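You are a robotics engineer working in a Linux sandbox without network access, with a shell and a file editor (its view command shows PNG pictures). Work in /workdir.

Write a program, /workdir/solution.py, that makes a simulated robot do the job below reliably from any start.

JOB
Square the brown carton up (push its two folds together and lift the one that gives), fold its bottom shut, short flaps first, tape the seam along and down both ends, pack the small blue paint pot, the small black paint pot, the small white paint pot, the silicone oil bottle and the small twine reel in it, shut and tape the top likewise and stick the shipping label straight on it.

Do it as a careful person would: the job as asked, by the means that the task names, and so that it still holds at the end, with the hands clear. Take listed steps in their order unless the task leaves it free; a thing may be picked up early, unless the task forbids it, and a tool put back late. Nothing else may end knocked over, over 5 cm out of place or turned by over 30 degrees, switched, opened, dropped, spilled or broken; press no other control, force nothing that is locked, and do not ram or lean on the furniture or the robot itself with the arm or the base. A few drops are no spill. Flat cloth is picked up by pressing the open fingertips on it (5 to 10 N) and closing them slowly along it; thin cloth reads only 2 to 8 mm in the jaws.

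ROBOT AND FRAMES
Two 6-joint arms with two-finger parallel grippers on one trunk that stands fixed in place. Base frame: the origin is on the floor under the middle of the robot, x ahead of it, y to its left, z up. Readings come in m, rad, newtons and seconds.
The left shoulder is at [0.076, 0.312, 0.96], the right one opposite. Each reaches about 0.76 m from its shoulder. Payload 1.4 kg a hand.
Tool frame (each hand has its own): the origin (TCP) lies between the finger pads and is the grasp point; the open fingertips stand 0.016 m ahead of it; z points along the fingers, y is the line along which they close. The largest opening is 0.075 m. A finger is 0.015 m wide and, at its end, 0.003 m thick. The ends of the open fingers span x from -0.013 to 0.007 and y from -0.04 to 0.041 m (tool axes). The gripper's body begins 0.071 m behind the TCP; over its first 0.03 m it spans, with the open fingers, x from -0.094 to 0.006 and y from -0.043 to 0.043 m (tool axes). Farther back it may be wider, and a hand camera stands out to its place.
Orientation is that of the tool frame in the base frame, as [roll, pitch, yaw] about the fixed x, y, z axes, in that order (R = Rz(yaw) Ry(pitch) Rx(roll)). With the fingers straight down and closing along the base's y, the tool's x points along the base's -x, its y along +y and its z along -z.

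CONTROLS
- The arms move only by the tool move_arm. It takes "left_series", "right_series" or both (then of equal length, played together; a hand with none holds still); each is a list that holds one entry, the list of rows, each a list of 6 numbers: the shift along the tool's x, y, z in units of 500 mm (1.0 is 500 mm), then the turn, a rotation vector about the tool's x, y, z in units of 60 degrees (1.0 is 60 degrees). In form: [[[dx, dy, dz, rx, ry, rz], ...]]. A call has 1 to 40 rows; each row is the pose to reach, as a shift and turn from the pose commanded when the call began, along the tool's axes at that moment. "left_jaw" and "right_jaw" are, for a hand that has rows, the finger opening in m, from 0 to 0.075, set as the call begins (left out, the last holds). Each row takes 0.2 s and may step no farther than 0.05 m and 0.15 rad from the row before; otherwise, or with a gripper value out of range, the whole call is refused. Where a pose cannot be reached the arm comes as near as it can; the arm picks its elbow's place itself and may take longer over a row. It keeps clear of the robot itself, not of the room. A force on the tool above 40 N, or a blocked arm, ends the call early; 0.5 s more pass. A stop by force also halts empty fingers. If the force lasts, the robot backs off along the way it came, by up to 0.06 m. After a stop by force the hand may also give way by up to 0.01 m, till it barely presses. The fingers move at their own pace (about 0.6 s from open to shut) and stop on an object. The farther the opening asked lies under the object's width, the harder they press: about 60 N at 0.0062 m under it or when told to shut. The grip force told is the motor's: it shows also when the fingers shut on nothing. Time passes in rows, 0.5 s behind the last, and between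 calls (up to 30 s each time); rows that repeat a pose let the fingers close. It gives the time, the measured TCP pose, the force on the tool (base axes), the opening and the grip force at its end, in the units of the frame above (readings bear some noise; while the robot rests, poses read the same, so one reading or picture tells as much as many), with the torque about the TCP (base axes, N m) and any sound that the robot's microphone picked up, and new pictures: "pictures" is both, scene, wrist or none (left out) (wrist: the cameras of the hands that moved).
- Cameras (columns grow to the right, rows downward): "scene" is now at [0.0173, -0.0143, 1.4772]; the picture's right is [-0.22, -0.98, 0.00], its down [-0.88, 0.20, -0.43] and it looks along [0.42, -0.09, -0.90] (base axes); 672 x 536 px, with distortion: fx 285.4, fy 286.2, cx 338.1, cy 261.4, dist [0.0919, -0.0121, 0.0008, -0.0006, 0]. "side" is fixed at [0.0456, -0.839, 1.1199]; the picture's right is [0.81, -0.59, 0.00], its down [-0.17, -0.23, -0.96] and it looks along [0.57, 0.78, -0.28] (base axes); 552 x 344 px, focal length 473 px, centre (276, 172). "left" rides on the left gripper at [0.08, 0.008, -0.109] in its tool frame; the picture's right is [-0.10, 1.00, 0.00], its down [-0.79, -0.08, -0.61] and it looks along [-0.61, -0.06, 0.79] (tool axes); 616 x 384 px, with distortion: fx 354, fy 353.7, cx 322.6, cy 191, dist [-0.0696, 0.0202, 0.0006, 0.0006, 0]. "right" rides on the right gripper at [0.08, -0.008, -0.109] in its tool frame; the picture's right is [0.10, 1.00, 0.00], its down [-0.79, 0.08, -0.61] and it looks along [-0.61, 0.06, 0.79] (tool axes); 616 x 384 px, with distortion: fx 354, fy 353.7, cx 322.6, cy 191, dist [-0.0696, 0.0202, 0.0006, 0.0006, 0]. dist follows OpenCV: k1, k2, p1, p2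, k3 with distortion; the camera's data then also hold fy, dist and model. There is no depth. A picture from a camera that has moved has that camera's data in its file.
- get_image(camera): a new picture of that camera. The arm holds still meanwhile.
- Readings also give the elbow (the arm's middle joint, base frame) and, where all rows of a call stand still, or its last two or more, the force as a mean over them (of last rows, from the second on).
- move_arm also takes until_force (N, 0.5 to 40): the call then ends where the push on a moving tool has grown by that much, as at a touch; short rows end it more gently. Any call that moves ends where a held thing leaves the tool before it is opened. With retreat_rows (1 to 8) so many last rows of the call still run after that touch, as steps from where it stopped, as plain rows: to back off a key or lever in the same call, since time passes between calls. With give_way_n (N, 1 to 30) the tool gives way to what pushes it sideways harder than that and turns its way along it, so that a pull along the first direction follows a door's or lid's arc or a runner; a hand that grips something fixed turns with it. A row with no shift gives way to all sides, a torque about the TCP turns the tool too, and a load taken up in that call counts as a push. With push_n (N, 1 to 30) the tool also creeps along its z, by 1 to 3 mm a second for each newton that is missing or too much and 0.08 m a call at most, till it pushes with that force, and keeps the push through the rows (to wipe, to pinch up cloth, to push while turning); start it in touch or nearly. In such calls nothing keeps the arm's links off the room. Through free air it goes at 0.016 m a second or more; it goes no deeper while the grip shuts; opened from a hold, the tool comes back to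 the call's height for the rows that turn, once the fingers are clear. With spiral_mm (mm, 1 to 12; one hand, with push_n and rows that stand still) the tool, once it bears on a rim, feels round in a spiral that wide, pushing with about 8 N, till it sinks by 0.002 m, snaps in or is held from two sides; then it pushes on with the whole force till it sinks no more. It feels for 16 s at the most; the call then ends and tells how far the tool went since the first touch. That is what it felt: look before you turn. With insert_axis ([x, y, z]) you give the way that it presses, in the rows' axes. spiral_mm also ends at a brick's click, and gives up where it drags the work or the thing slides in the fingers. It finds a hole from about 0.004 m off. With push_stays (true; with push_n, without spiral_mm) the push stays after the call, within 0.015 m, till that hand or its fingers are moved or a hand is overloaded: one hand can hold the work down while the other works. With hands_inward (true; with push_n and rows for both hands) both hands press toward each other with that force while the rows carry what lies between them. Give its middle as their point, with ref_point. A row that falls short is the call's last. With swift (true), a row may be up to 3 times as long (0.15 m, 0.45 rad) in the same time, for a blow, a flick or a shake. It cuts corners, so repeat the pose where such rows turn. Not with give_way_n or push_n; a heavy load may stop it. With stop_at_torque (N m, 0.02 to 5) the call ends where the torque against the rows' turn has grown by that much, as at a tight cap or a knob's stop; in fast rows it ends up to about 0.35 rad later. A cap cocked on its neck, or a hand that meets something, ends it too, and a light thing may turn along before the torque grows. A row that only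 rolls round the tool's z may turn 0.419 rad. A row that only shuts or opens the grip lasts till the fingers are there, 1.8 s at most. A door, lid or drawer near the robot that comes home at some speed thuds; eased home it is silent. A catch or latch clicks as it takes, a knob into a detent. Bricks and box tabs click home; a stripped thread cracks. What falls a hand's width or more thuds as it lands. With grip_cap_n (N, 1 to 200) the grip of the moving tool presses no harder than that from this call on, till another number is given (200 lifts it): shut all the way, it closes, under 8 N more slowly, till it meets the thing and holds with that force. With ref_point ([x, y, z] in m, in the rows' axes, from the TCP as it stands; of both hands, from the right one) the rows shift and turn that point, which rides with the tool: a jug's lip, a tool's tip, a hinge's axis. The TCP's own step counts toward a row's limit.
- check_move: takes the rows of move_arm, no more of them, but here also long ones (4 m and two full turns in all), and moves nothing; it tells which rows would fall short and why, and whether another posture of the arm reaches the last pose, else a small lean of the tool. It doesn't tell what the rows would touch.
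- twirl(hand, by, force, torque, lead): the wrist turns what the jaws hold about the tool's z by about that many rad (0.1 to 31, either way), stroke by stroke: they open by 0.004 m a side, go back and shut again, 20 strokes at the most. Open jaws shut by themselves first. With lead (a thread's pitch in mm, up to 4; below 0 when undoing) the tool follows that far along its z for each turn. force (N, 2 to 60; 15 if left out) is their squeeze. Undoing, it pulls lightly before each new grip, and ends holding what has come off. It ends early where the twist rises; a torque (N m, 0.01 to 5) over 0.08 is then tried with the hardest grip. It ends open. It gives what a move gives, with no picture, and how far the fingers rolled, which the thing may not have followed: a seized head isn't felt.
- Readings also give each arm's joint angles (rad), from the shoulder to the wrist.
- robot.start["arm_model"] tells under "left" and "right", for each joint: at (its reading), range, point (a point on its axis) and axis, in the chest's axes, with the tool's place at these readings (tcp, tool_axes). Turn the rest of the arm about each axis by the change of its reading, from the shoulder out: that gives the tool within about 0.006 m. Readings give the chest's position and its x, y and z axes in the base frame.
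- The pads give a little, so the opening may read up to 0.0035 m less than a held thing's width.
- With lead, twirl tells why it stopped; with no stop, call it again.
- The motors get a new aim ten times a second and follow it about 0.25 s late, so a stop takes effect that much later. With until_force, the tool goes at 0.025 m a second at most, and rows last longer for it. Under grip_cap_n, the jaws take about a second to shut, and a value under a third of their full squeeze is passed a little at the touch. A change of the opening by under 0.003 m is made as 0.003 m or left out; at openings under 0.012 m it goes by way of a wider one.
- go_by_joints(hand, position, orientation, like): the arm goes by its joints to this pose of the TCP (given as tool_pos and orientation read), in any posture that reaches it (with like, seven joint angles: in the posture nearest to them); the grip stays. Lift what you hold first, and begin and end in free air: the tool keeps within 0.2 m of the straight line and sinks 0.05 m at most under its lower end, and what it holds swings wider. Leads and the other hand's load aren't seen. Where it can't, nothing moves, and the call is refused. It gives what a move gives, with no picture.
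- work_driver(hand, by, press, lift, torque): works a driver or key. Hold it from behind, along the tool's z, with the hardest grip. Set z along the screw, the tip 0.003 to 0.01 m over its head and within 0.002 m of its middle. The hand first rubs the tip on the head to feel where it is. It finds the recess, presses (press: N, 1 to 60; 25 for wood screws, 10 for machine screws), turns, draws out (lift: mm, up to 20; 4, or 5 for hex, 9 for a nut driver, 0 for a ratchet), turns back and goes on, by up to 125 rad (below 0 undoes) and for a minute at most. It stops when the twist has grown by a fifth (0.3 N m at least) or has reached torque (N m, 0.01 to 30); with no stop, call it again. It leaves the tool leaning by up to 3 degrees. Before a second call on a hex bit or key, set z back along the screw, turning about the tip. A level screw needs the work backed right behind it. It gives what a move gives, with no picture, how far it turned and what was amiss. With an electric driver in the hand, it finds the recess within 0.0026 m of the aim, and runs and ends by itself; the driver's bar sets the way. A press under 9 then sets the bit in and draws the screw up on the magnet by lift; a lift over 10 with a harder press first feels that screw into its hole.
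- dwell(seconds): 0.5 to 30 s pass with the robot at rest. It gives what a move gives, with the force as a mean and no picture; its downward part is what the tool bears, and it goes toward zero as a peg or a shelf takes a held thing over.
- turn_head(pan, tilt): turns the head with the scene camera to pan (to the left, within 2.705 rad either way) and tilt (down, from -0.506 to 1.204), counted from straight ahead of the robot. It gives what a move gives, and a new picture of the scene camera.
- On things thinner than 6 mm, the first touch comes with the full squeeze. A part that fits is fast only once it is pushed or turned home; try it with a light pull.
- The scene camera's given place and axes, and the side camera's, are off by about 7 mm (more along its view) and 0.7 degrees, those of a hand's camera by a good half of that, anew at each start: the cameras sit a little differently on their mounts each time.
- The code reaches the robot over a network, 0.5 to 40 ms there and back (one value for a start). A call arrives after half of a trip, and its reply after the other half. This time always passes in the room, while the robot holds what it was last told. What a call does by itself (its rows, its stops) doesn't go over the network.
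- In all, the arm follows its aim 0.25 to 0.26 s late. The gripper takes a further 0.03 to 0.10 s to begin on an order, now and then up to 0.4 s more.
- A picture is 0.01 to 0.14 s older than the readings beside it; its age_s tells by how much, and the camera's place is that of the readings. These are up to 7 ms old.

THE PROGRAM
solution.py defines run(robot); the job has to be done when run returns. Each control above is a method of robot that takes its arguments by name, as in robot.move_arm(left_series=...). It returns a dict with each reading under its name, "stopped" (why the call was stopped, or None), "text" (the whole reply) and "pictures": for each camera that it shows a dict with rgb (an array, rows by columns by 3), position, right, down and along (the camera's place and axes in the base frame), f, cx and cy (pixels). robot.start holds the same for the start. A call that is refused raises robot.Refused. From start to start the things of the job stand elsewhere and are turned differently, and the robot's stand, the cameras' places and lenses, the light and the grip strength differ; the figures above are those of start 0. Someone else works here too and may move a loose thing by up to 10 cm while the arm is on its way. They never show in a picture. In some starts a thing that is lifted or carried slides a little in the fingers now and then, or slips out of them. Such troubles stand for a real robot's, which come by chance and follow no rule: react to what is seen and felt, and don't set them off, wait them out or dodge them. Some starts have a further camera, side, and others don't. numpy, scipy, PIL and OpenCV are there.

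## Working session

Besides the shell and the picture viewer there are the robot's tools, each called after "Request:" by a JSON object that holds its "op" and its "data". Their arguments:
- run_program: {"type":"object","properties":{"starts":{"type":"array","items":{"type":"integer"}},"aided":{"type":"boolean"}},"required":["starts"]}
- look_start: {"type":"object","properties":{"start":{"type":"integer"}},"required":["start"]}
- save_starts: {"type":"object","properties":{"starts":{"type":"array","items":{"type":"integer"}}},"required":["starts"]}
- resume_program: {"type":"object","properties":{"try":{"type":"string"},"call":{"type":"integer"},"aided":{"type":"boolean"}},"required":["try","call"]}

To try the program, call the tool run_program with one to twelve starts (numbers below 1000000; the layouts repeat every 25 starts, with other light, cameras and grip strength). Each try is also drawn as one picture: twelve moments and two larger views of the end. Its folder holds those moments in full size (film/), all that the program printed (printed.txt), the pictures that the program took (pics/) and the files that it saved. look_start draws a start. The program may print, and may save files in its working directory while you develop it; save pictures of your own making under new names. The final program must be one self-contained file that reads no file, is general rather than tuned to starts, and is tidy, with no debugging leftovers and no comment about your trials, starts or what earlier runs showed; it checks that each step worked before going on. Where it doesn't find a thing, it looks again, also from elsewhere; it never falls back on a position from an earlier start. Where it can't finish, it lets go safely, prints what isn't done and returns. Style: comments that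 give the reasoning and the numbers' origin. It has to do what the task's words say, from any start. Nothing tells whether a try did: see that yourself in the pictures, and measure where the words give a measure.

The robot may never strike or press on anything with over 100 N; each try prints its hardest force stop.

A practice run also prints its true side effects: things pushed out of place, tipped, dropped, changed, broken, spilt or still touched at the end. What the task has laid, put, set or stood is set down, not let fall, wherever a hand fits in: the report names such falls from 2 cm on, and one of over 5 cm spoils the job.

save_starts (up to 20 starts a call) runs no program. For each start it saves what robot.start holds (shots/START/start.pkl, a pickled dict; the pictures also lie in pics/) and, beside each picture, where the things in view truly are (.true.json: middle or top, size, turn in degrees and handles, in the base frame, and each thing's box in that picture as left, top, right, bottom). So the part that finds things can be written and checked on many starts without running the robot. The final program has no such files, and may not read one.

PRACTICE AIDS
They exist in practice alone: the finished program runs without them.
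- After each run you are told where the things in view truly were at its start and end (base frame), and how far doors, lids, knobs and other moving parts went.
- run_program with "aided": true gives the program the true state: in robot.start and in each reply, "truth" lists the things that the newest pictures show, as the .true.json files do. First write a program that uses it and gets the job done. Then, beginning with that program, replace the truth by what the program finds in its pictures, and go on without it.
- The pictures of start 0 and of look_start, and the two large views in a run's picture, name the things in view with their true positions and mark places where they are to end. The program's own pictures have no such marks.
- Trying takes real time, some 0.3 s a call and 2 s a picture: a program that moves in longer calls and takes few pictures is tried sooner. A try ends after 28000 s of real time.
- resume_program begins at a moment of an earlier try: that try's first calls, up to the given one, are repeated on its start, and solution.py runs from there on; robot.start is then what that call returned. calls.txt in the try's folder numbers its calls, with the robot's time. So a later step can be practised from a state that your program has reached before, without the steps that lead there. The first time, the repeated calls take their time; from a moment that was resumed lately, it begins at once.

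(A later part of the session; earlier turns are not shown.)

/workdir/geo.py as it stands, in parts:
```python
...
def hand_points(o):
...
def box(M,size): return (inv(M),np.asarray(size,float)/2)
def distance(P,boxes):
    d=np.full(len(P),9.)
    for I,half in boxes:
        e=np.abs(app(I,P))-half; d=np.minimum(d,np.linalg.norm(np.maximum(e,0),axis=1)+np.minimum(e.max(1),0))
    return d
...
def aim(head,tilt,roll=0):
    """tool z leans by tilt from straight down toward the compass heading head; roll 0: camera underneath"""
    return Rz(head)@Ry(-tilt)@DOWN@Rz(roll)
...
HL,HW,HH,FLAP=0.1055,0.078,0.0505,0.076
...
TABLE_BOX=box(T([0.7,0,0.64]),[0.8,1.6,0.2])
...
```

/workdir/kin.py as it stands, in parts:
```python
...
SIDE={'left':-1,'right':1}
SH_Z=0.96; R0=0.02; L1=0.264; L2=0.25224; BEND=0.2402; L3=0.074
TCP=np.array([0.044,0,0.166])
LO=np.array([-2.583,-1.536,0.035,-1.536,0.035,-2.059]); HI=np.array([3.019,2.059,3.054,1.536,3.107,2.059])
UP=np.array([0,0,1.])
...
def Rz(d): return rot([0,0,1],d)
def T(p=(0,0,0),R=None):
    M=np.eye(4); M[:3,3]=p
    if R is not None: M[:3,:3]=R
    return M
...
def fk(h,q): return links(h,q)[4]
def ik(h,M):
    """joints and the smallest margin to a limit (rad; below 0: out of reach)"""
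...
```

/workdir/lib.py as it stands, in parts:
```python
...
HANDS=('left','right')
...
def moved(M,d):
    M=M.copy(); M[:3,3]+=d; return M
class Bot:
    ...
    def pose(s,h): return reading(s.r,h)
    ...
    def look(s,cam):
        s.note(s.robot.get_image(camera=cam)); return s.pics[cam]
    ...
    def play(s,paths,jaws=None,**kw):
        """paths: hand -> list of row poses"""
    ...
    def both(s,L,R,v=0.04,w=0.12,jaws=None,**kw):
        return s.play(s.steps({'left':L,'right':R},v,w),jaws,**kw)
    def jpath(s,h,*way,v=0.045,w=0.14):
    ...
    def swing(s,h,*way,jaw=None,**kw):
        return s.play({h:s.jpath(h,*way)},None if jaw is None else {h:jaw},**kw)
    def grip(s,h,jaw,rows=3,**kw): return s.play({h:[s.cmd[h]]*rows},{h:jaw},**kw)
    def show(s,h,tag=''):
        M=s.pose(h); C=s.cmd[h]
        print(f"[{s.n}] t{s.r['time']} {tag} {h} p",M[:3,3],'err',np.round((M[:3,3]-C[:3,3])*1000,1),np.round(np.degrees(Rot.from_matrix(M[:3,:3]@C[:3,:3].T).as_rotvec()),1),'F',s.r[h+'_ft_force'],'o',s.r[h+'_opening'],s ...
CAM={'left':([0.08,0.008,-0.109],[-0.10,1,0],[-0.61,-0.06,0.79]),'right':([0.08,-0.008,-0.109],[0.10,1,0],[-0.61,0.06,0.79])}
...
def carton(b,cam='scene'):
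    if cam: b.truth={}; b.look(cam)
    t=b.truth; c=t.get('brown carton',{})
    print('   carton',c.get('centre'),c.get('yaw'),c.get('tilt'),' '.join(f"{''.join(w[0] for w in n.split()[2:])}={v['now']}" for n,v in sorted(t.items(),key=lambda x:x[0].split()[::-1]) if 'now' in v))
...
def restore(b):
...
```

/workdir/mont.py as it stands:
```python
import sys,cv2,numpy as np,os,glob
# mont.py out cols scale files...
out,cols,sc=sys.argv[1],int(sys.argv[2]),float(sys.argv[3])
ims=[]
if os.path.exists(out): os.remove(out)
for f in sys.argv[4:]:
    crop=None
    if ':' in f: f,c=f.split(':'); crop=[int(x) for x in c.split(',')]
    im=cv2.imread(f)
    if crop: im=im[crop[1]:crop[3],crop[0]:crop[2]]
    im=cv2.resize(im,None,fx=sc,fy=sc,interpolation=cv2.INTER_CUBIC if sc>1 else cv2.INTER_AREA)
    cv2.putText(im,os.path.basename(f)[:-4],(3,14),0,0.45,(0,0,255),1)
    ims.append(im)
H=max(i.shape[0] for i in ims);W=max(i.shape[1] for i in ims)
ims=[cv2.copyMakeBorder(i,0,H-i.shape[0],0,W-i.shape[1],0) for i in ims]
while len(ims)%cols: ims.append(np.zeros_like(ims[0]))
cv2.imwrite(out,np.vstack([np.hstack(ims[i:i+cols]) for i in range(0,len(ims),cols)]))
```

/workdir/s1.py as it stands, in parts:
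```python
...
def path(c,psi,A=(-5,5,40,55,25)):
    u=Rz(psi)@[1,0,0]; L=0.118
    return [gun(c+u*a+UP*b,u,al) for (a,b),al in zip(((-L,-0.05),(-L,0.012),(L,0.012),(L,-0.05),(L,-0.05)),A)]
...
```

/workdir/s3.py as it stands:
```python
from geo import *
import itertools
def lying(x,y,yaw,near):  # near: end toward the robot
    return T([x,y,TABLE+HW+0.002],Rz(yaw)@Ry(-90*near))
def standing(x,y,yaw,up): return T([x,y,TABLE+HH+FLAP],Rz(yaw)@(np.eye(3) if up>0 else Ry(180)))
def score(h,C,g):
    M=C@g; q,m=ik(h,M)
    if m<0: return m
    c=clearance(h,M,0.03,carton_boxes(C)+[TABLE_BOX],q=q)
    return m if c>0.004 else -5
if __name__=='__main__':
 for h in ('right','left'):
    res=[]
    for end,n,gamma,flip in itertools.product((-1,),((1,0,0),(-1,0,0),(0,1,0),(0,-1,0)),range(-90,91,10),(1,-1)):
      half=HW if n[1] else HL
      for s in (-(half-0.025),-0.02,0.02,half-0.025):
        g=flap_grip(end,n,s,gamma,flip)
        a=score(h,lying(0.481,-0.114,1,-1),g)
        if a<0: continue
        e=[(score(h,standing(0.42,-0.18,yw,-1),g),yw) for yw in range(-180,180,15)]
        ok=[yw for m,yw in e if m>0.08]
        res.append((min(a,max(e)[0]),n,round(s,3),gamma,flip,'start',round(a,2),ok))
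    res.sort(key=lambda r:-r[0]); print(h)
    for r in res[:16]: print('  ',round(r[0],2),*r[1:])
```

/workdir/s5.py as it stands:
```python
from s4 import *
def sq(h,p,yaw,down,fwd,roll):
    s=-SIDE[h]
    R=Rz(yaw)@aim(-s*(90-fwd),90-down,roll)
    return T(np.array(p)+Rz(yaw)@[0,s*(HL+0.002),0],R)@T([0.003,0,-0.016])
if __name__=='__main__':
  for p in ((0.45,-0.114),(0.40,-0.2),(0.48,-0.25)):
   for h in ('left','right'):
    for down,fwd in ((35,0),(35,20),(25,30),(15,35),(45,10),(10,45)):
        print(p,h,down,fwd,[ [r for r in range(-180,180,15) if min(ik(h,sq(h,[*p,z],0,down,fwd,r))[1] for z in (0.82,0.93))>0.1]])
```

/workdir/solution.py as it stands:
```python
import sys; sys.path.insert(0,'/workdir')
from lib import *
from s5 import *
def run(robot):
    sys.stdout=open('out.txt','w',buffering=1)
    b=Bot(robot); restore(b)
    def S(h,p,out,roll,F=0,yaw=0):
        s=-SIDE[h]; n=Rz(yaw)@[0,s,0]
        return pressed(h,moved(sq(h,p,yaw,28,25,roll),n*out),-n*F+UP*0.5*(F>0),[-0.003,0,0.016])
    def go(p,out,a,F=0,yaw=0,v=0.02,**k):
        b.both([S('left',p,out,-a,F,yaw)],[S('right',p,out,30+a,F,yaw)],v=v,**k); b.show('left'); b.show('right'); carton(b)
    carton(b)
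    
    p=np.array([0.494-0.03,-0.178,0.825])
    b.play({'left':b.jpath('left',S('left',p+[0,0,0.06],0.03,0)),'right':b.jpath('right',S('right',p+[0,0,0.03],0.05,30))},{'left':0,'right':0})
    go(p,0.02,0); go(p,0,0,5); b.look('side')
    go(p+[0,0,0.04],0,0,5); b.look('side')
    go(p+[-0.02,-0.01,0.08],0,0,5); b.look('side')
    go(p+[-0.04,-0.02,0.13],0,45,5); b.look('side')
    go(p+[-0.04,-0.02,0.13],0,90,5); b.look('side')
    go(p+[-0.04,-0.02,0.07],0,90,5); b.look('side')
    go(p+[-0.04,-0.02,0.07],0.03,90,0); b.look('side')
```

```bash
cd /workdir; ls runs/024_start15 runs/024_start15/film runs/024_start15/pics | head -60; cat runs/024_start15/solution.py; cat shots/15/pics/*scene*.true.json | head -c 2500
```

```text
runs/024_start15:
calls.txt
film
film.png
log.pkl
out.txt
pics
printed.txt
solution.py

runs/024_start15/film:
00_41s.png
01_45s.png
02_49s.png
03_53s.png
04_57s.png
05_63s.png
06_65s.png
07_71s.png
08_76s.png
09_81s.png
10_85s.png
11_89s.png

runs/024_start15/pics:
049_scene.json
049_scene.png
052_scene.json
052_scene.png
054_scene.json
054_scene.png
057_scene.json
057_scene.png
059_scene.json
059_scene.png
061_scene.json
061_scene.png
063_scene.json
063_scene.png
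065_scene.json
065_scene.png
067_scene.json
067_scene.png
069_scene.json
069_scene.png
071_scene.json
071_scene.png
073_scene.json
073_scene.png
075_scene.json
075_scene.png
078_scene.json
078_scene.png
080_scene.json
080_scene.png
082_scene.json
082_scene.png
084_scene.json
084_scene.png
086_scene.json
import sys; sys.path.insert(0,'/workdir')
from lib import *
from geo import *
def run(robot):
    sys.stdout=open('out.txt','w',buffering=1)
    b=Bot(robot); restore(b)
    K=T([0.484,-0.156,0.74],Rz(-1))
    def tip(p,R): return K@T(p,R)@T([0.003,0,-0.016])
    RL=lambda t:aim(-75,t,-90)
    RR=lambda t:aim(55,t,90)
    def wall(a,R):
        c,s=np.cos(np.radians(a)),np.sin(np.radians(a))
        return [0,-0.105-R*c,R*s+0.004]
    def go(a,R,t):
        b.line('right',tip(wall(a,R),RR(t)),v=0.012); print(a,app(inv(K)@b.pose('right'),[-0.003,0,0.016])*1000,b.r['right_ft_force'],end=''); carton(b)
    b.line('left',tip([-0.03,0.25,0.22],RL(35)))
    for m in (135,150,162):
        for a in (120,m): go(a,0.11,35)
        robot.dwell(seconds=1)
        for a in (m-15,115,100,85,65,45): go(a,0.11,40)
        lw=[v['now'] for n,v in b.truth.items() if n.endswith('left wall')][0]
        c=b.truth['brown carton']; K=T([*c['centre'][:2],0.74],Rz(c['yaw']+90))
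        if lw<75:
            b.line('left',tip([0,0.125,0.10],RL(30)),tip([0,0.125,-0.002],RL(35)))
            for a in (70,90,108): go(a,0.13-0.0003*(a-70),40)
            b.line('left',tip([0,0.16,0.10],RL(35)),tip([-0.03,0.25,0.22],RL(35)),v=0.02)
        else:
            for a in (90,108): go(a,0.13-0.0003*(a-70),40)
{"time_s": 0.0, "things": [{"name": "brown carton", "centre": [0.475, -0.122, 0.742], "size": [0.21, 0.101, 0.004], "yaw": -90.0, "tilt": 0, "foot_top_z": [0.74, 0.743]}, {"name": "small blue paint pot", "centre": [0.383, 0.095, 0.776], "size": [0.044, 0.044, 0.06], "yaw": 95.0, "tilt": 0, "foot_top_z": [0.746, 0.806], "box": [281, 307, 299, 330]}, {"name": "brown carton inside", "top": [0.43, -0.122, 0.821], "size": [0.198, 0.143], "yaw": -90.0}, {"name": "small black paint pot", "centre": [0.366, 0.171, 0.776], "size": [0.044, 0.044, 0.06], "yaw": 103.0, "tilt": 0, "foot_top_z": [0.746, 0.806], "box": [251, 316, 271, 339]}, {"name": "small white paint pot", "centre": [0.349, 0.247, 0.776], "size": [0.044, 0.044, 0.06], "yaw": 111.0, "tilt": 0, "foot_top_z": [0.746, 0.806], "box": [219, 325, 242, 348]}, {"name": "silicone oil bottle", "centre": [0.454, 0.144, 0.783], "size": [0.032, 0.032, 0.074], "yaw": 103.0, "tilt": 0, "foot_top_z": [0.746, 0.82], "box": [265, 287, 280, 307]}, {"name": "small twine reel", "centre": [0.434, 0.232, 0.772], "size": [0.044, 0.044, 0.052], "yaw": -77.0, "tilt": 0, "foot_top_z": [0.746, 0.798], "box": [229, 295, 251, 318]}, {"name": "shipping label", "centre": [0.589, 0.14, 0.815], "size": [0.076, 0.114, 0.0], "yaw": -90.0, "tilt": 0, "foot_top_z": [0.814, 0.816], "box": [259, 238, 285, 268]}, {"name": "brown carton left bottom flap", "centre": [0.389, -0.094, 0.748], "handles": [[0.358, -0.119, 0.749]], "moves": "turns",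 "axis": [0.0, -1.0, 0.03], "pivot": [0.428, -0.094, 0.748], "now": 0.0, "shut_open": [90.0, 0.0], "box": [330, 299, 385, 330]}, {"name": "brown carton front bottom flap", "centre": [0.385, -0.122, 0.742], "handles": [[0.354, -0.088, 0.742]], "moves": "turns", "axis": [0.0, 1.0, 0.0], "pivot": [0.424, -0.122, 0.742], "now": 0.0, "shut_open": [90.0, 0.0], "box": [332, 301, 404, 332]}, {"name": "brown carton left wall", "centre": [0.475, -0.094, 0.748], "moves": "turns", "axis": [-1.0, 0.0, 0.0], "pivot": [0.475, -0.172, 0.749], "now": 2.0, "shut_open": [90.0, 0.0], "box": [326, 274, 380, 305]}, {"name": "brown carton back bottom flap", "centre": [0.385, -0.277, 0.751], "handles": [[0.354, -0.311, 0.751]], "moves": "turns", "axis": [0.0, -1.0, 0.0], "pivot": [0.424, -0.277, 0.751], "now": 0.0, "shut_open": [90.0, 0.0], "box": [382, 294, 459, 326]}, {"name": "brown carton right bottom flap", "centre": [0.389, -0.305, 0.744], "handles": [[0.358, -0.28, 0.744]], "moves": "turns", "axis": [0.0, 1.0, -0.03], "pivot
```

View /workdir/start0/pics/000_side.png

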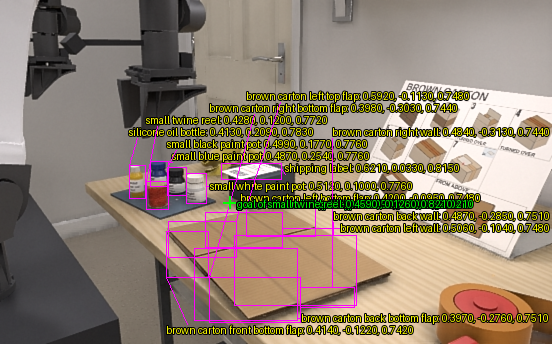

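```bash
cd /workdir; cat > s6.py <<'E'
from geo import *
def rng(h,p,yaw):
    ok=[t for t in range(-60,121,2) if ik(h,T(p,aim(yaw,t)))[1]>0.05]
    return (ok[0],ok[-1]) if ok else None
print('lying: x of centre, y, yaw, pinch z -> left,right tilt ranges')
for x in (0.40,0.45,0.50):
  for y,yaw in ((-0.17,0),(-0.3,0),(-0.17,20),(-0.17,-20)):
    print(x,y,yaw,[ (z,[rng(h,np.array([x,y,z])+Rz(yaw)@[-0.108,-SIDE[h]*0.105,0],yaw) for h in ('left','right')]) for z in (0.82,0.86)])
print('standing')
for x in (0.33,0.38,0.43):
  for y,yaw in ((-0.1,0),(-0.17,0),(-0.17,20),(-0.1,20)):
    print(x,y,yaw,[ (z,[rng(h,np.array([x,y,z])+Rz(yaw)@[0,-SIDE[h]*0.105,0],yaw) for h in ('left','right')]) for z in (0.975,1.0)])
E
python3 s6.py; cat s1.py | head -40
```

```text
lying: x of centre, y, yaw, pinch z -> left,right tilt ranges
0.4 -0.17 0 [(0.82, [(-22, 88), (-46, 44)]), (0.86, [(-16, 90), (-40, 52)])]
0.4 -0.3 0 [(0.82, [(30, 92), (-44, 54)]), (0.86, [(36, 92), (-38, 60)])]
0.4 -0.17 20 [(0.82, [(-42, 66), (-40, 56)]), (0.86, [(-36, 66), (-34, 62)])]
0.4 -0.17 -20 [(0.82, [(-12, 82), (-56, 58)]), (0.86, [(-8, 84), (-50, 74)])]
0.45 -0.17 0 [(0.82, [(-10, 88), (-36, 54)]), (0.86, [(-6, 90), (-30, 60)])]
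0.45 -0.3 0 [(0.82, [(38, 94), (-34, 64)]), (0.86, [(44, 94), (-30, 68)])]
0.45 -0.17 20 [(0.82, [(-20, 76), (-30, 70)]), (0.86, [(-14, 74), (-26, 76)])]
0.45 -0.17 -20 [(0.82, [(-2, 82), (-46, 66)]), (0.86, [(0, 86), (-40, 70)])]
0.5 -0.17 0 [(0.82, [(4, 90), (-28, 68)]), (0.86, [(8, 90), (-22, 72)])]
0.5 -0.3 0 [(0.82, [(48, 96), (-26, 72)]), (0.86, [(50, 98), (-22, 78)])]
0.5 -0.17 20 [(0.82, [(6, 84), (-22, 74)]), (0.86, [(14, 84), (-18, 80)])]
0.5 -0.17 -20 [(0.82, [(8, 84), (-36, 74)]), (0.86, [(10, 88), (-30, 80)])]
standing
0.33 -0.1 0 [(0.975, [(2, 94), (-8, 84)]), (1.0, [(8, 94), (-2, 88)])]
0.33 -0.17 0 [(0.975, [(14, 94), (-10, 80)]), (1.0, [(20, 96), (-4, 86)])]
0.33 -0.17 20 [(0.975, [(20, 62), (-6, 86)]), (1.0, [None, (-2, 90)])]
0.33 -0.1 20 [(0.975, [(-6, 76), (-4, 86)]), (1.0, [(6, 74), (0, 90)])]
0.38 -0.1 0 [(0.975, [(8, 94), (-4, 92)]), (1.0, [(14, 96), (0, 96)])]
0.38 -0.17 0 [(0.975, [(22, 96), (-6, 86)]), (1.0, [(28, 98), (0, 90)])]
0.38 -0.17 20 [(0.975, [(30, 80), (-2, 94)]), (1.0, [(44, 78), (4, 98)])]
0.38 -0.1 20 [(0.975, [(4, 84), (0, 94)]), (1.0, [(16, 84), (4, 98)])]
0.43 -0.1 0 [(0.975, [(16, 96), (2, 94)]), (1.0, [(22, 98), (6, 98)])]
0.43 -0.17 0 [(0.975, [(32, 98), (0, 94)]), (1.0, [(36, 100), (4, 98)])]
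0.43 -0.17 20 [(0.975, [(40, 86), (4, 96)]), (1.0, [(48, 86), (8, 98)])]
0.43 -0.1 20 [(0.975, [(14, 92), (6, 96)]), (1.0, [(22, 92), (10, 100)])]
from geo import *
ROLLER=np.array([0.234,-0.032,0])
def grip(beta,rev,gx=0.03):
    z=np.array([np.sin(np.radians(beta)),0,-np.cos(np.radians(beta))])
    return T([gx,0,0],axes(z,[1 if rev else -1,0,0.0]))
def gun(c,u,al):
    a=np.radians(al); x=-UP*np.cos(a)-u*np.sin(a); y=-u*np.cos(a)+UP*np.sin(a)
    R=np.c_[x,y,np.cross(x,y)]; return T(c-R@ROLLER,R)
def path(c,psi,A=(-5,5,40,55,25)):
    u=Rz(psi)@[1,0,0]; L=0.118
    return [gun(c+u*a+UP*b,u,al) for (a,b),al in zip(((-L,-0.05),(-L,0.012),(L,0.012),(L,-0.05),(L,-0.05)),A)]
if __name__=='__main__':
  for h in ('right','left'):
   for rev in (0,1):
    res=[]
    for beta in (-20,0,15,30,45,55):
      for psi in range(-180,180,15):
        ms=[min(ik(h,G@grip(beta,rev))[1] for G in path(np.array([x,y,z]),psi)) for x,y in ((0.36,-0.1),(0.36,-0.2),(0.45,-0.12),(0.47,-0.27)) for z in (0.841,0.917)]
        res.append((min(ms),beta,psi,np.round(ms,2)))
    res.sort(key=lambda r:-r[0])
    print(h,rev)
    for r in res[:7]: print('  ',round(r[0],2),*r[1:])
```

```bash
cd /workdir; cat > solution.py <<'E'
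import sys; sys.path.insert(0,'/workdir')
from lib import *
from geo import *
def run(robot):
    sys.stdout=open('out.txt','w',buffering=1)
    b=Bot(robot); restore(b)
    carton(b)
    def P(h,c,yaw,tilt,back=0): return T(np.array(c)+Rz(yaw)@[0,-SIDE[h]*0.1055,0],aim(yaw,tilt))@T([0,0,-back])
    def go(c,yaw,tilt,back=0,**k):
        b.both([P('left',c,yaw,tilt,back)],[P('right',c,yaw,tilt,back)],**k); b.show('left'); b.show('right'); carton(b)
    c=np.array([0.494-0.127+0.022,-0.178,0.825])
    b.play({h:b.jpath(h,moved(P(h,c,-1,55,0.07),[-0.02,0,0.12]),P(h,c,-1,60,0.06)) for h in HANDS},{'left':0.05,'right':0.05})
    b.look('side')
    go(c,-1,60)
    b.play({h:[b.cmd[h]]*8 for h in HANDS},{'left':0,'right':0},grip_cap_n=3); b.show('left'); b.show('right'); b.look('side')
    go([0.40,-0.16,0.90],0,45,v=0.02); b.look('side')
    go([0.41,-0.14,0.96],0,30,v=0.02); b.look('side')
    go([0.40,-0.12,1.01],0,24,v=0.02); b.look('side')
    go([0.42,-0.12,0.975],0,22,v=0.02); b.look('side')
    b.play({h:[b.cmd[h]]*3 for h in HANDS},{'left':0.04,'right':0.04}); carton(b); b.look('side')
    go([0.42,-0.12,0.975],0,22,0.0,v=0.02)
E
```

```text
(no output)
```

Request:
{"op": "resume_program", "data": {"try": "runs/024_start15", "call": 57, "aided": true}}

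```text
start 15: the program ran to its end; ended at 69 s after 24 calls; force stops 0; side effects: none; picture: runs/026_start15/film.png
truly, at the start (base frame, m): brown carton middle [0.475, -0.122, 0.742], turned -90.0 degrees; small blue paint pot middle [0.383, 0.095, 0.776], turned 95.0 degrees; brown carton inside top [0.43, -0.122, 0.821], turned -90.0 degrees; small black paint pot middle [0.366, 0.171, 0.776], turned 103.0 degrees; small white paint pot middle [0.349, 0.247, 0.776], turned 111.0 degrees; silicone oil bottle middle [0.454, 0.144, 0.783], turned 103.0 degrees; small twine reel middle [0.434, 0.232, 0.772], turned -77.0 degrees; shipping label middle [0.589, 0.14, 0.815], turned -90.0 degrees; brown carton left bottom flap middle [0.389, -0.094, 0.748], turned to 0.0 degrees (shut 90.0, open 0.0); brown carton front bottom flap middle [0.385, -0.122, 0.742], turned to 0.0 degrees (shut 90.0, open 0.0); brown carton left wall middle [0.475, -0.094, 0.748], turned to 2.0 degrees (shut 90.0, open 0.0); brown carton back bottom flap middle [0.385, -0.277, 0.751], turned to 0.0 degrees (shut 90.0, open 0.0); brown carton right bottom flap middle [0.389, -0.305, 0.744], turned to -0.0 degrees (shut 90.0, open 0.0); brown carton back wall middle [0.475, -0.277, 0.751], turned to 178.0 degrees (shut 90.0, open 0.0); brown carton right wall middle [0.475, -0.305, 0.744], turned to 2.0 degrees (shut 90.0, open 0.0); brown carton left top flap middle [0.561, -0.094, 0.748], turned to 0.0 degrees (shut 90.0, open 0.0)
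truly, at the end (base frame, m): brown carton middle [0.581, -0.122, 0.742], turned -124.0 degrees; small blue paint pot middle [0.383, 0.095, 0.776], turned 95.0 degrees; brown carton inside top [0.544, -0.097, 0.821], turned -124.0 degrees; small black paint pot middle [0.366, 0.171, 0.776], turned 103.0 degrees; small white paint pot middle [0.349, 0.247, 0.776], turned 111.0 degrees; silicone oil bottle middle [0.454, 0.144, 0.783], turned 103.0 degrees; small twine reel middle [0.434, 0.232, 0.772], turned -77.0 degrees; shipping label middle [0.589, 0.14, 0.815], turned -90.0 degrees; brown carton back bottom flap middle [0.446, -0.162, 0.856], turned to 1.6 degrees (shut 90.0, open 0.0); brown carton back wall middle [0.521, -0.212, 0.857], turned to 134.1 degrees (shut 90.0, open 0.0); brown carton right bottom flap middle [0.42, -0.208, 0.797], turned to -1.2 degrees (shut 90.0, open 0.0); brown carton right wall middle [0.492, -0.255, 0.798], turned to 45.9 degrees (shut 90.0, open 0.0); brown carton left bottom flap middle [0.539, -0.031, 0.801], turned to 0.0 degrees (shut 90.0, open 0.0); brown carton back top flap middle [0.596, -0.262, 0.857], turned to 0.0 degrees (shut 90.0, open 0.0); brown carton right top flap middle [0.564, -0.303, 0.798], turned to -0.0 degrees (shut 90.0, open 0.0); brown carton front bottom flap middle [0.506, -0.072, 0.743], turned to 1.2 degrees (shut 90.0, open 0.0)
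truly, parts that move: brown carton left bottom flap turns from 90 (shut) to 0 (open) degrees: 0 at the start, 0 to 0 on the way, 0 at the end; brown carton front bottom flap turns from 90 (shut) to 0 (open) degrees: 0 at the start, 0 to 3.4 on the way, 1.2 at the end; brown carton left wall turns from 90 (shut) to 0 (open) degrees: 2 at the start, 2 to 84.1 on the way, 45.9 at the end; brown carton back bottom flap turns from 90 (shut) to 0 (open) degrees: 0 at the start, 0 to 7.8 on the way, 1.6 at the end; brown carton right bottom flap turns from 90 (shut) to 0 (open) degrees: -0 at the start, -1.3 to -0 on the way, -1.2 at the end; brown carton back wall turns from 90 (shut) to 0 (open) degrees: 178 at the start, 95.9 to 178 on the way, 134.1 at the end; brown carton right wall turns from 90 (shut) to 0 (open) degrees: 2 at the start, 2 to 84.1 on the way, 45.9 at the end; brown carton left top flap turns from 90 (shut) to 0 (open) degrees: 0 at the start, 0 to 0 on the way, 0 at the end
```

```bash
cd /workdir; R=$(ls -d runs/* | tail -1); cat $R/out.txt | sed 's/[a-z]*f=-\?0.[0-9]* //g' | cut -c1-170 | head -24; python3 mont.py v/m.png 4 0.7 $R/pics/*side.png
```

```text
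restored from /workdir/runs/024_start15/log.pkl
   carton [0.494, -0.17, 0.742] -91.0 0 bw=95.9 lw=84.1 rw=84.1
[2] t57.0  left p [ 0.39  -0.07   0.828] err [-0.8  3.   3.4] [ 0.2 -0.4  0.3] F [0.2, 1.4, 0.6] o 0.0498 0.1 
[2] t57.0  right p [ 0.385 -0.286  0.834] err [-1.8 -2.7  8.5] [-0.  -1.5 -0.8] F [-1.5, -0.3, 0.3] o 0.0504 0.5 
   carton [0.556, -0.123, 0.744] -112.0 1 bbf=2.6 fbf=1.3 rbf=-1.3 bw=148.1 lw=31.9 rw=31.9
[3] t61.9  left p [ 0.392 -0.074  0.83 ] err [ 1.1 -1.2  4.6] [-0.4 -0.2 -0.1] F [-0.3, 0.4, -0.2] o 0.0 32.1 
[3] t61.9  right p [ 0.385 -0.285  0.83 ] err [-1.9 -1.9  5.2] [-0.3 -0.8 -0. ] F [1.1, -0.1, -0.1] o 0.0 0.1 
[4] t63.3  left p [ 0.399 -0.053  0.89 ] err [ -1.1   1.9 -10.3] [ 1.2  0.3 -0.4] F [0.5, -0.5, -1.9] o 0.0 32.1 
[4] t63.3  right p [ 0.393 -0.268  0.898] err [-6.9 -2.8 -2.4] [-0.6  0.   0.3] F [-0.1, 0.0, -0.7] o 0.0 0.0 
   carton None None None bbf=1.6 fbf=1.2 rbf=-1.2 bw=134.1 lw=45.9 rw=45.9
[5] t64.6  left p [ 0.408 -0.035  0.964] err [-1.9 -0.7  3.9] [-0.5 -0.8 -0. ] F [-1.5, 1.6, -0.1] o 0.0 32.2 
[5] t64.6  right p [ 0.403 -0.249  0.962] err [-7.4 -3.2  2. ] [-0.5 -0.8  0.6] F [-2.9, -1.0, -0.9] o 0.0 0.0 
   carton [0.581, -0.122, 0.742] -124.0 0 bbf=1.6 fbf=1.2 rbf=-1.2 bw=134.1 rw=45.9
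[6] t65.8  left p [ 0.398 -0.014  1.014] err [-2.2  0.5  3.5] [-0.6 -1.1  0.4] F [-0.8, 1.6, -1.8] o 0.0 33.1 
[6] t65.8  right p [ 0.393 -0.227  1.013] err [-6.8 -1.6  3.3] [-0.3 -0.6  0.7] F [-2.6, 0.3, -0.8] o 0.0 0.1 
   carton [0.581, -0.122, 0.742] -124.0 0 bbf=1.6 fbf=1.2 rbf=-1.2 bw=134.1 rw=45.9
[7] t67.0  left p [ 0.417 -0.013  0.98 ] err [-2.8  1.1  4.9] [-0.2 -0.4  0.3] F [0.3, 0.4, -0.2] o 0.0 31.8 
[7] t67.0  right p [ 0.414 -0.225  0.984] err [-5.5  0.3  9.3] [-0.1 -1.3  0.3] F [0.3, 1.1, 1.8] o 0.0 0.1 
   carton [0.581, -0.122, 0.742] -124.0 0 bbf=1.6 fbf=1.2 rbf=-1.2 bw=134.1 rw=45.9
   carton [0.581, -0.122, 0.742] -124.0 0 bbf=1.6 fbf=1.2 rbf=-1.2 bw=134.1 rw=45.9
[9] t69.3  left p [ 0.418 -0.013  0.98 ] err [-2.4  1.4  4.5] [ 0.  -0.4  0. ] F [-0.9, 0.9, -0.3] o 0.04 0.1 
[9] t69.3  right p [ 0.414 -0.225  0.981] err [-6.   0.1  5.8] [-0.3 -0.6  0.3] F [0.2, 1.1, 0.4] o 0.04 0.1 
   carton [0.581, -0.122, 0.742] -124.0 0 bbf=1.6 fbf=1.2 rbf=-1.2 bw=134.1 rw=45.9
```

View /workdir/v/m.png

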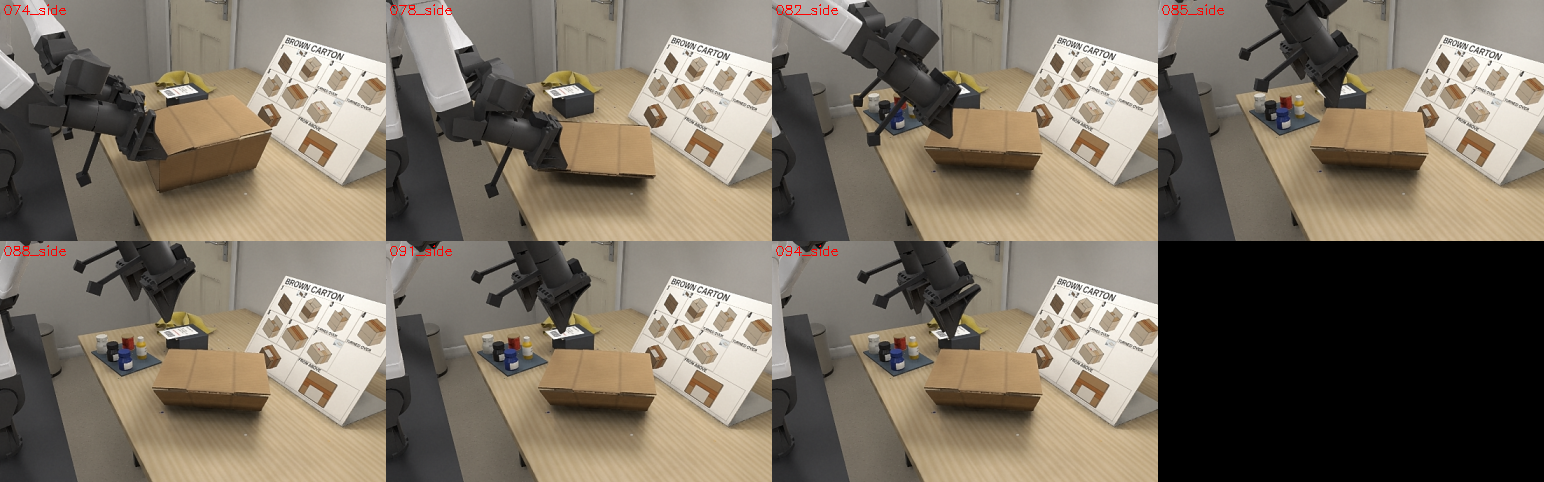

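```bash
cd /workdir; cat > plan.py <<'E'
from geo import *
from scipy.sparse.csgraph import dijkstra
from scipy.spatial.distance import cdist
def chain(h,Q):
    Q=np.atleast_2d(Q); s=SIDE[h]; az=s*Q[:,0]
    e=np.c_[np.cos(az),np.sin(az),0*az]; t=np.cross(UP,e)
    d=lambda a:np.cos(a)[:,None]*e+np.sin(a)[:,None]*UP
    sh=np.array([0.06,-0.3*s,SH_Z])+R0*e
    a=np.pi/2-Q[:,1]; el=sh+L1*d(a); w5=el+L2*d(a-Q[:,2]+BEND); l=d(a-Q[:,2]-Q[:,3]); w6=w5+L3*l; x5=np.cross(t,l)
    R=np.stack([x5,t,l],2)@Rot.from_euler('XZ',s*np.c_[Q[:,4]-np.pi/2,Q[:,5]]).as_matrix()
    balls=[w6,w6-0.05*x5,w5,w5-0.04*x5+0.03*l]+[el+(w5-el)*u for u in (0,0.25,0.5,0.75)]+[sh+(el-sh)*u for u in (0.33,0.66)]
    return w6+R@TCP,R,np.stack(balls,1)
ARM_R=np.array([0.036,0.036,0.045,0.035,0.05,0.05,0.05,0.05,0.055,0.055])
HAND_BALLS=np.array([[-0.005,0,-0.01,0.03],[-0.04,0,-0.07,0.06],[-0.044,0,-0.12,0.045],[0.03,0,-0.112,0.025],[0.086,0,-0.117,0.03]])
def body(h,Q,o,load=None):
    p,R,B=chain(h,Q); P=np.c_[hand_points(o),np.zeros(len(hand_points(o)))]
    if load is not None: P=np.r_[P,load]
    return np.concatenate([p[:,None]+P[:,:3]@R.transpose(0,2,1),B],1),np.r_[P[:,3],ARM_R]
def balls_of(h,q,load=None):
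    p,R,B=chain(h,q); H=HAND_BALLS if load is None else np.r_[HAND_BALLS,load]
    return np.r_[np.c_[p[0]+H[:,:3]@R[0].T,H[:,3]],np.c_[B[0],ARM_R]]
def room(h,Q,o,boxes,balls=None,load=None):
    P,r=body(h,Q,o,load); F=P.reshape(-1,3); d=distance(F,boxes)
    if balls is not None: d=np.minimum(d,(cdist(F,balls[:,:3])-balls[:,3]).min(1))
    return (d.reshape(P.shape[:2])-r).min(1)
REACH=np.array([0.45,0.4,0.35,0.25,0.2,0.12])
rng=np.random.default_rng(0)
def route(h,q0,q1,clear,margin=0.03):
    ends=np.array([q0,q1]); c=np.minimum(clear(ends),margin)-0.002
    def free(Q): return clear(Q)>=np.minimum(margin,(c+0.15*cdist(Q*REACH,ends*REACH)).min(1))
    def edge(a,b): return free(np.linspace(a,b,2+int(np.linalg.norm((a-b)*REACH)/0.012))).all()
    if edge(q0,q1): return [q1]
    for spread in (0.08,0.14,0.2):
        Q=ends[0]+rng.uniform(-0.2,1.2,(300,1)).clip(0,1)*(q1-q0)+rng.normal(size=(300,6))*rng.uniform(0.2,1,(300,1))*spread/REACH.clip(0.3)
        Q=Q.clip(LO+0.05,HI-0.05); Q[:,2]=Q[:,2].clip(0.6); Q=np.r_[ends,Q[free(Q)][:120]]
        W=cdist(Q*REACH,Q*REACH)**1.3; good=set()
        for _ in range(400):
            cost,before=dijkstra(W,indices=1,return_predecessors=True)
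            if np.isinf(cost[0]): break
            way=[0]
            while way[-1]!=1: way.append(before[way[-1]])
            for i,j in zip(way,way[1:]):
                if (i,j) not in good and not edge(Q[i],Q[j]): W[i,j]=W[j,i]=0; break
                good.add((i,j))
            else: return list(Q[way[1:]])
TRUNK=box(T([-0.08,0,0.8]),[0.3,0.4,1.5])
def other(h): return 'left' if h=='right' else 'right'
def travel(b,h,M,boxes,jaw=None,load=None,margin=0.03,**kw):
    o=max(b.r[h+'_opening'],jaw or 0); q1,m=ik(h,M)
    assert m>-0.01,('unreachable',h,q1,m)
    q0=ik(h,b.cmd[h])[0].clip(LO,HI); B=balls_of(other(h),ik(other(h),b.pose(other(h)))[0])
    way=route(h,q0,q1.clip(LO,HI),lambda Q:room(h,Q,o,boxes+[TABLE_BOX,TRUNK],B,load),margin)
    assert way,'no route'
    return b.swing(h,*[fk(h,q) for q in way],jaw=jaw,**kw)
def solid(C): return box(C,[2*HW,2*HL,2*(HH+FLAP)])
ITEMS15=[box(T([0.39,0.17,0.78]),[0.17,0.21,0.085]),box(T([0.6,0.14,0.78]),[0.14,0.14,0.08]),box(T([0.47,-0.70,0.77]),[0.35,0.2,0.06])]
E
cat > solution.py <<'E'
import sys; sys.path.insert(0,'/workdir')
from lib import *
from plan import *
from s3 import lying
def run(robot):
    sys.stdout=open('out.txt','w',buffering=1)
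    b=Bot(robot); restore(b)
    W=ITEMS15+[solid(lying(0.494,-0.178,-1,-1))]
    def P(h,c,yaw,tilt,back=0): return T(np.array(c)+Rz(yaw)@[0,-SIDE[h]*0.1055,0],aim(yaw,tilt))@T([0,0,-back])
    def go(c,yaw,tilt,back=0,**k):
        b.both([P('left',c,yaw,tilt,back)],[P('right',c,yaw,tilt,back)],**k); b.show('left'); b.show('right'); carton(b)
    c=np.array([0.494-0.127+0.022,-0.178,0.825])
    for h in HANDS: travel(b,h,P(h,c,-1,55,0.07),W,jaw=0.05)
    go(c,-1,60)
    for h in HANDS: b.grip(h,0,8,grip_cap_n=3); b.show(h)
    b.look('side')
    go([0.40,-0.16,0.90],0,45,v=0.02); b.look('side')
    go([0.41,-0.14,0.96],0,30,v=0.02); b.look('side')
    go([0.40,-0.12,1.01],0,24,v=0.02); b.look('side')
    go([0.42,-0.12,0.975],0,22,v=0.02); b.look('side')
    b.play({h:[b.cmd[h]]*3 for h in HANDS},{'left':0.04,'right':0.04}); carton(b); b.look('side')
E
cat > o.sh <<'E'
#!/bin/bash
# o.sh [lines] [cam cols scale]
cd /workdir; R=$(ls -d runs/* | tail -1); echo $R; cat $R/out.txt | sed 's/[a-z]*f=-\?0.[0-9]* //g; s/  */ /g' | cut -c1-190 | head -${1:-30}; grep -A6 Traceback $R/printed.txt | tail -5
[ -n "$2" ] && python3 mont.py v/m.png ${3:-4} ${4:-0.7} $R/pics/*$2.png
true
E
chmod +x o.sh
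```

```text
(no output)
```

Request:
{"op": "resume_program", "data": {"try": "runs/024_start15", "call": 57, "aided": true}}

```text
start 15: the program ran to its end; ended at 82 s after 22 calls; force stops 0; side effects: pk carton back bottom is still touched; picture: runs/027_start15/film.png
truly, at the start (base frame, m): brown carton middle [0.475, -0.122, 0.742], turned -90.0 degrees; small blue paint pot middle [0.383, 0.095, 0.776], turned 95.0 degrees; brown carton inside top [0.43, -0.122, 0.821], turned -90.0 degrees; small black paint pot middle [0.366, 0.171, 0.776], turned 103.0 degrees; small white paint pot middle [0.349, 0.247, 0.776], turned 111.0 degrees; silicone oil bottle middle [0.454, 0.144, 0.783], turned 103.0 degrees; small twine reel middle [0.434, 0.232, 0.772], turned -77.0 degrees; shipping label middle [0.589, 0.14, 0.815], turned -90.0 degrees; brown carton left bottom flap middle [0.389, -0.094, 0.748], turned to 0.0 degrees (shut 90.0, open 0.0); brown carton front bottom flap middle [0.385, -0.122, 0.742], turned to 0.0 degrees (shut 90.0, open 0.0); brown carton left wall middle [0.475, -0.094, 0.748], turned to 2.0 degrees (shut 90.0, open 0.0); brown carton back bottom flap middle [0.385, -0.277, 0.751], turned to 0.0 degrees (shut 90.0, open 0.0); brown carton right bottom flap middle [0.389, -0.305, 0.744], turned to -0.0 degrees (shut 90.0, open 0.0); brown carton back wall middle [0.475, -0.277, 0.751], turned to 178.0 degrees (shut 90.0, open 0.0); brown carton right wall middle [0.475, -0.305, 0.744], turned to 2.0 degrees (shut 90.0, open 0.0); brown carton left top flap middle [0.561, -0.094, 0.748], turned to 0.0 degrees (shut 90.0, open 0.0)
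truly, at the end (base frame, m): brown carton middle [0.464, -0.091, 0.813], turned -93.0 degrees; small blue paint pot middle [0.383, 0.095, 0.776], turned 95.0 degrees; brown carton inside top [0.474, -0.092, 0.903], turned -93.0 degrees; small black paint pot middle [0.366, 0.171, 0.776], turned 103.0 degrees; small white paint pot middle [0.349, 0.247, 0.776], turned 111.0 degrees; silicone oil bottle middle [0.454, 0.144, 0.783], turned 103.0 degrees; small twine reel middle [0.434, 0.232, 0.772], turned -77.0 degrees; shipping label middle [0.589, 0.14, 0.815], turned -90.0 degrees; brown carton left bottom flap middle [0.445, 0.006, 0.927], turned to -0.4 degrees (shut 90.0, open 0.0); brown carton right bottom flap middle [0.433, -0.207, 0.927], turned to 1.4 degrees (shut 90.0, open 0.0); brown carton back bottom flap middle [0.481, -0.114, 0.993], turned to 0.2 degrees (shut 90.0, open 0.0); brown carton right wall middle [0.503, -0.212, 0.876], turned to 81.8 degrees (shut 90.0, open 0.0); brown carton left wall middle [0.515, 0.002, 0.877], turned to 81.8 degrees (shut 90.0, open 0.0); brown carton front bottom flap middle [0.391, -0.088, 0.866], turned to 0.4 degrees (shut 90.0, open 0.0); brown carton back wall middle [0.554, -0.118, 0.94], turned to 98.2 degrees (shut 90.0, open 0.0); brown carton right top flap middle [0.573, -0.215, 0.826], turned to -0.0 degrees (shut 90.0, open 0.0)
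truly, parts that move: brown carton left bottom flap turns from 90 (shut) to 0 (open) degrees: 0 at the start, -2.2 to 3.2 on the way, -0.4 at the end; brown carton front bottom flap turns from 90 (shut) to 0 (open) degrees: 0 at the start, 0 to 0.4 on the way, 0.4 at the end; brown carton left wall turns from 90 (shut) to 0 (open) degrees: 2 at the start, 2 to 94.3 on the way, 81.8 at the end; brown carton back bottom flap turns from 90 (shut) to 0 (open) degrees: 0 at the start, 0 to 0.6 on the way, 0.2 at the end; brown carton right bottom flap turns from 90 (shut) to 0 (open) degrees: -0 at the start, -0 to 4.7 on the way, 1.4 at the end; brown carton back wall turns from 90 (shut) to 0 (open) degrees: 178 at the start, 85.7 to 178 on the way, 98.2 at the end; brown carton right wall turns from 90 (shut) to 0 (open) degrees: 2 at the start, 2 to 94.3 on the way, 81.8 at the end; brown carton left top flap turns from 90 (shut) to 0 (open) degrees: 0 at the start, 0 to 0 on the way, -0 at the end
```

```bash
cd /workdir; ./o.sh 30 side 3 0.8
```

```text
runs/027_start15
restored from /workdir/runs/024_start15/log.pkl
 SHORT right row 20 (row 20: the arm would meet the robot's body; short by 0.007 m and 0.017 rad)
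[3] t64.5 left p [ 0.388 -0.072 0.83 ] err [-2.6 0.8 5. ] [-0.2 0.1 -0.1] F [-0.3, -0.3, 0.9] o 0.0498 0.1 
[3] t64.5 right p [ 0.379 -0.285 0.821] err [-8.1 -1.7 -4.4] [-0.1 1.4 -0.4] F [-0.7, 0.4, 0.2] o 0.0498 0.0 
 carton [0.527, -0.15, 0.742] -92.0 0 rbf=1.8 bw=95.9 lw=84.1 rw=84.1
[4] t69.7 left p [ 0.391 -0.068 0.83 ] err [0.4 4.1 4.6] [ 0.7 -0.6 0.5] F [-1.0, 1.5, 1.5] o 0.0034 6.2 
[5] t74.6 right p [ 0.382 -0.282 0.821] err [-5.2 1.9 -3.9] [0.4 0.9 0.3] F [-0.5, 0.7, -0.7] o 0.0 15.7 
[6] t76.0 left p [ 0.4 -0.053 0.889] err [ -0.3 1.1 -10.6] [ 1.1 0.1 -0.4] F [-0.1, -0.3, -0.9] o 0.0034 5.8 
[6] t76.0 right p [ 0.393 -0.267 0.891] err [-6.8 -1.5 -8.5] [0.1 1.1 0.1] F [0.1, -1.0, 0.0] o 0.0 15.6 
 carton [0.512, -0.143, 0.771] -91.0 15 lbf=1.2 rbf=1.5 bw=92.4 lw=87.6 rw=87.6
[7] t77.3 left p [ 0.405 -0.032 0.959] err [-4.7 2.4 -1.1] [ 0.3 0. -0.2] F [-1.8, 2.3, -1.9] o 0.0034 5.8 
[7] t77.3 right p [ 0.404 -0.248 0.956] err [-5.8 -3. -3.9] [ 0.3 -0.1 0.3] F [-0.9, -0.5, -1.4] o 0.0 15.7 
 carton [0.488, -0.118, 0.812] -88.0 31 rbf=1.5 bw=89.0 lw=91.0 rw=91.0
[8] t79.0 left p [ 0.395 -0.012 1.01 ] err [-4.8 2.5 0.3] [ 0.4 0.1 -0.2] F [-1.9, 1.4, -1.4] o 0.0034 5.2 
[8] t79.0 right p [ 0.396 -0.228 1.008] err [-4.1 -2.6 -1.9] [ 0.7 -0.2 0.4] F [-1.2, -0.9, -0.6] o 0.0 15.7 
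 carton [0.446, -0.094, 0.844] -88.0 45 lbf=-2.2 rbf=1.5 bw=85.7 lw=94.3 rw=94.3
[9] t80.1 left p [ 0.414 -0.012 0.982] err [-5.9 2.3 7.3] [ 0.2 -0.2 -0.1] F [-0.8, -0.6, 1.3] o 0.0034 4.6 
[9] t80.1 right p [ 0.415 -0.226 0.978] err [-4.8 -0.2 2.6] [ 0.5 -0.1 -0.1] F [0.0, 0.1, 0.2] o 0.0 15.5 
 carton [0.465, -0.102, 0.83] -86.0 45 rbf=1.5 bw=92.9 lw=87.1 rw=87.1
 carton [0.464, -0.091, 0.813] -93.0 36 rbf=1.4 bw=98.2 lw=81.8 rw=81.8
```

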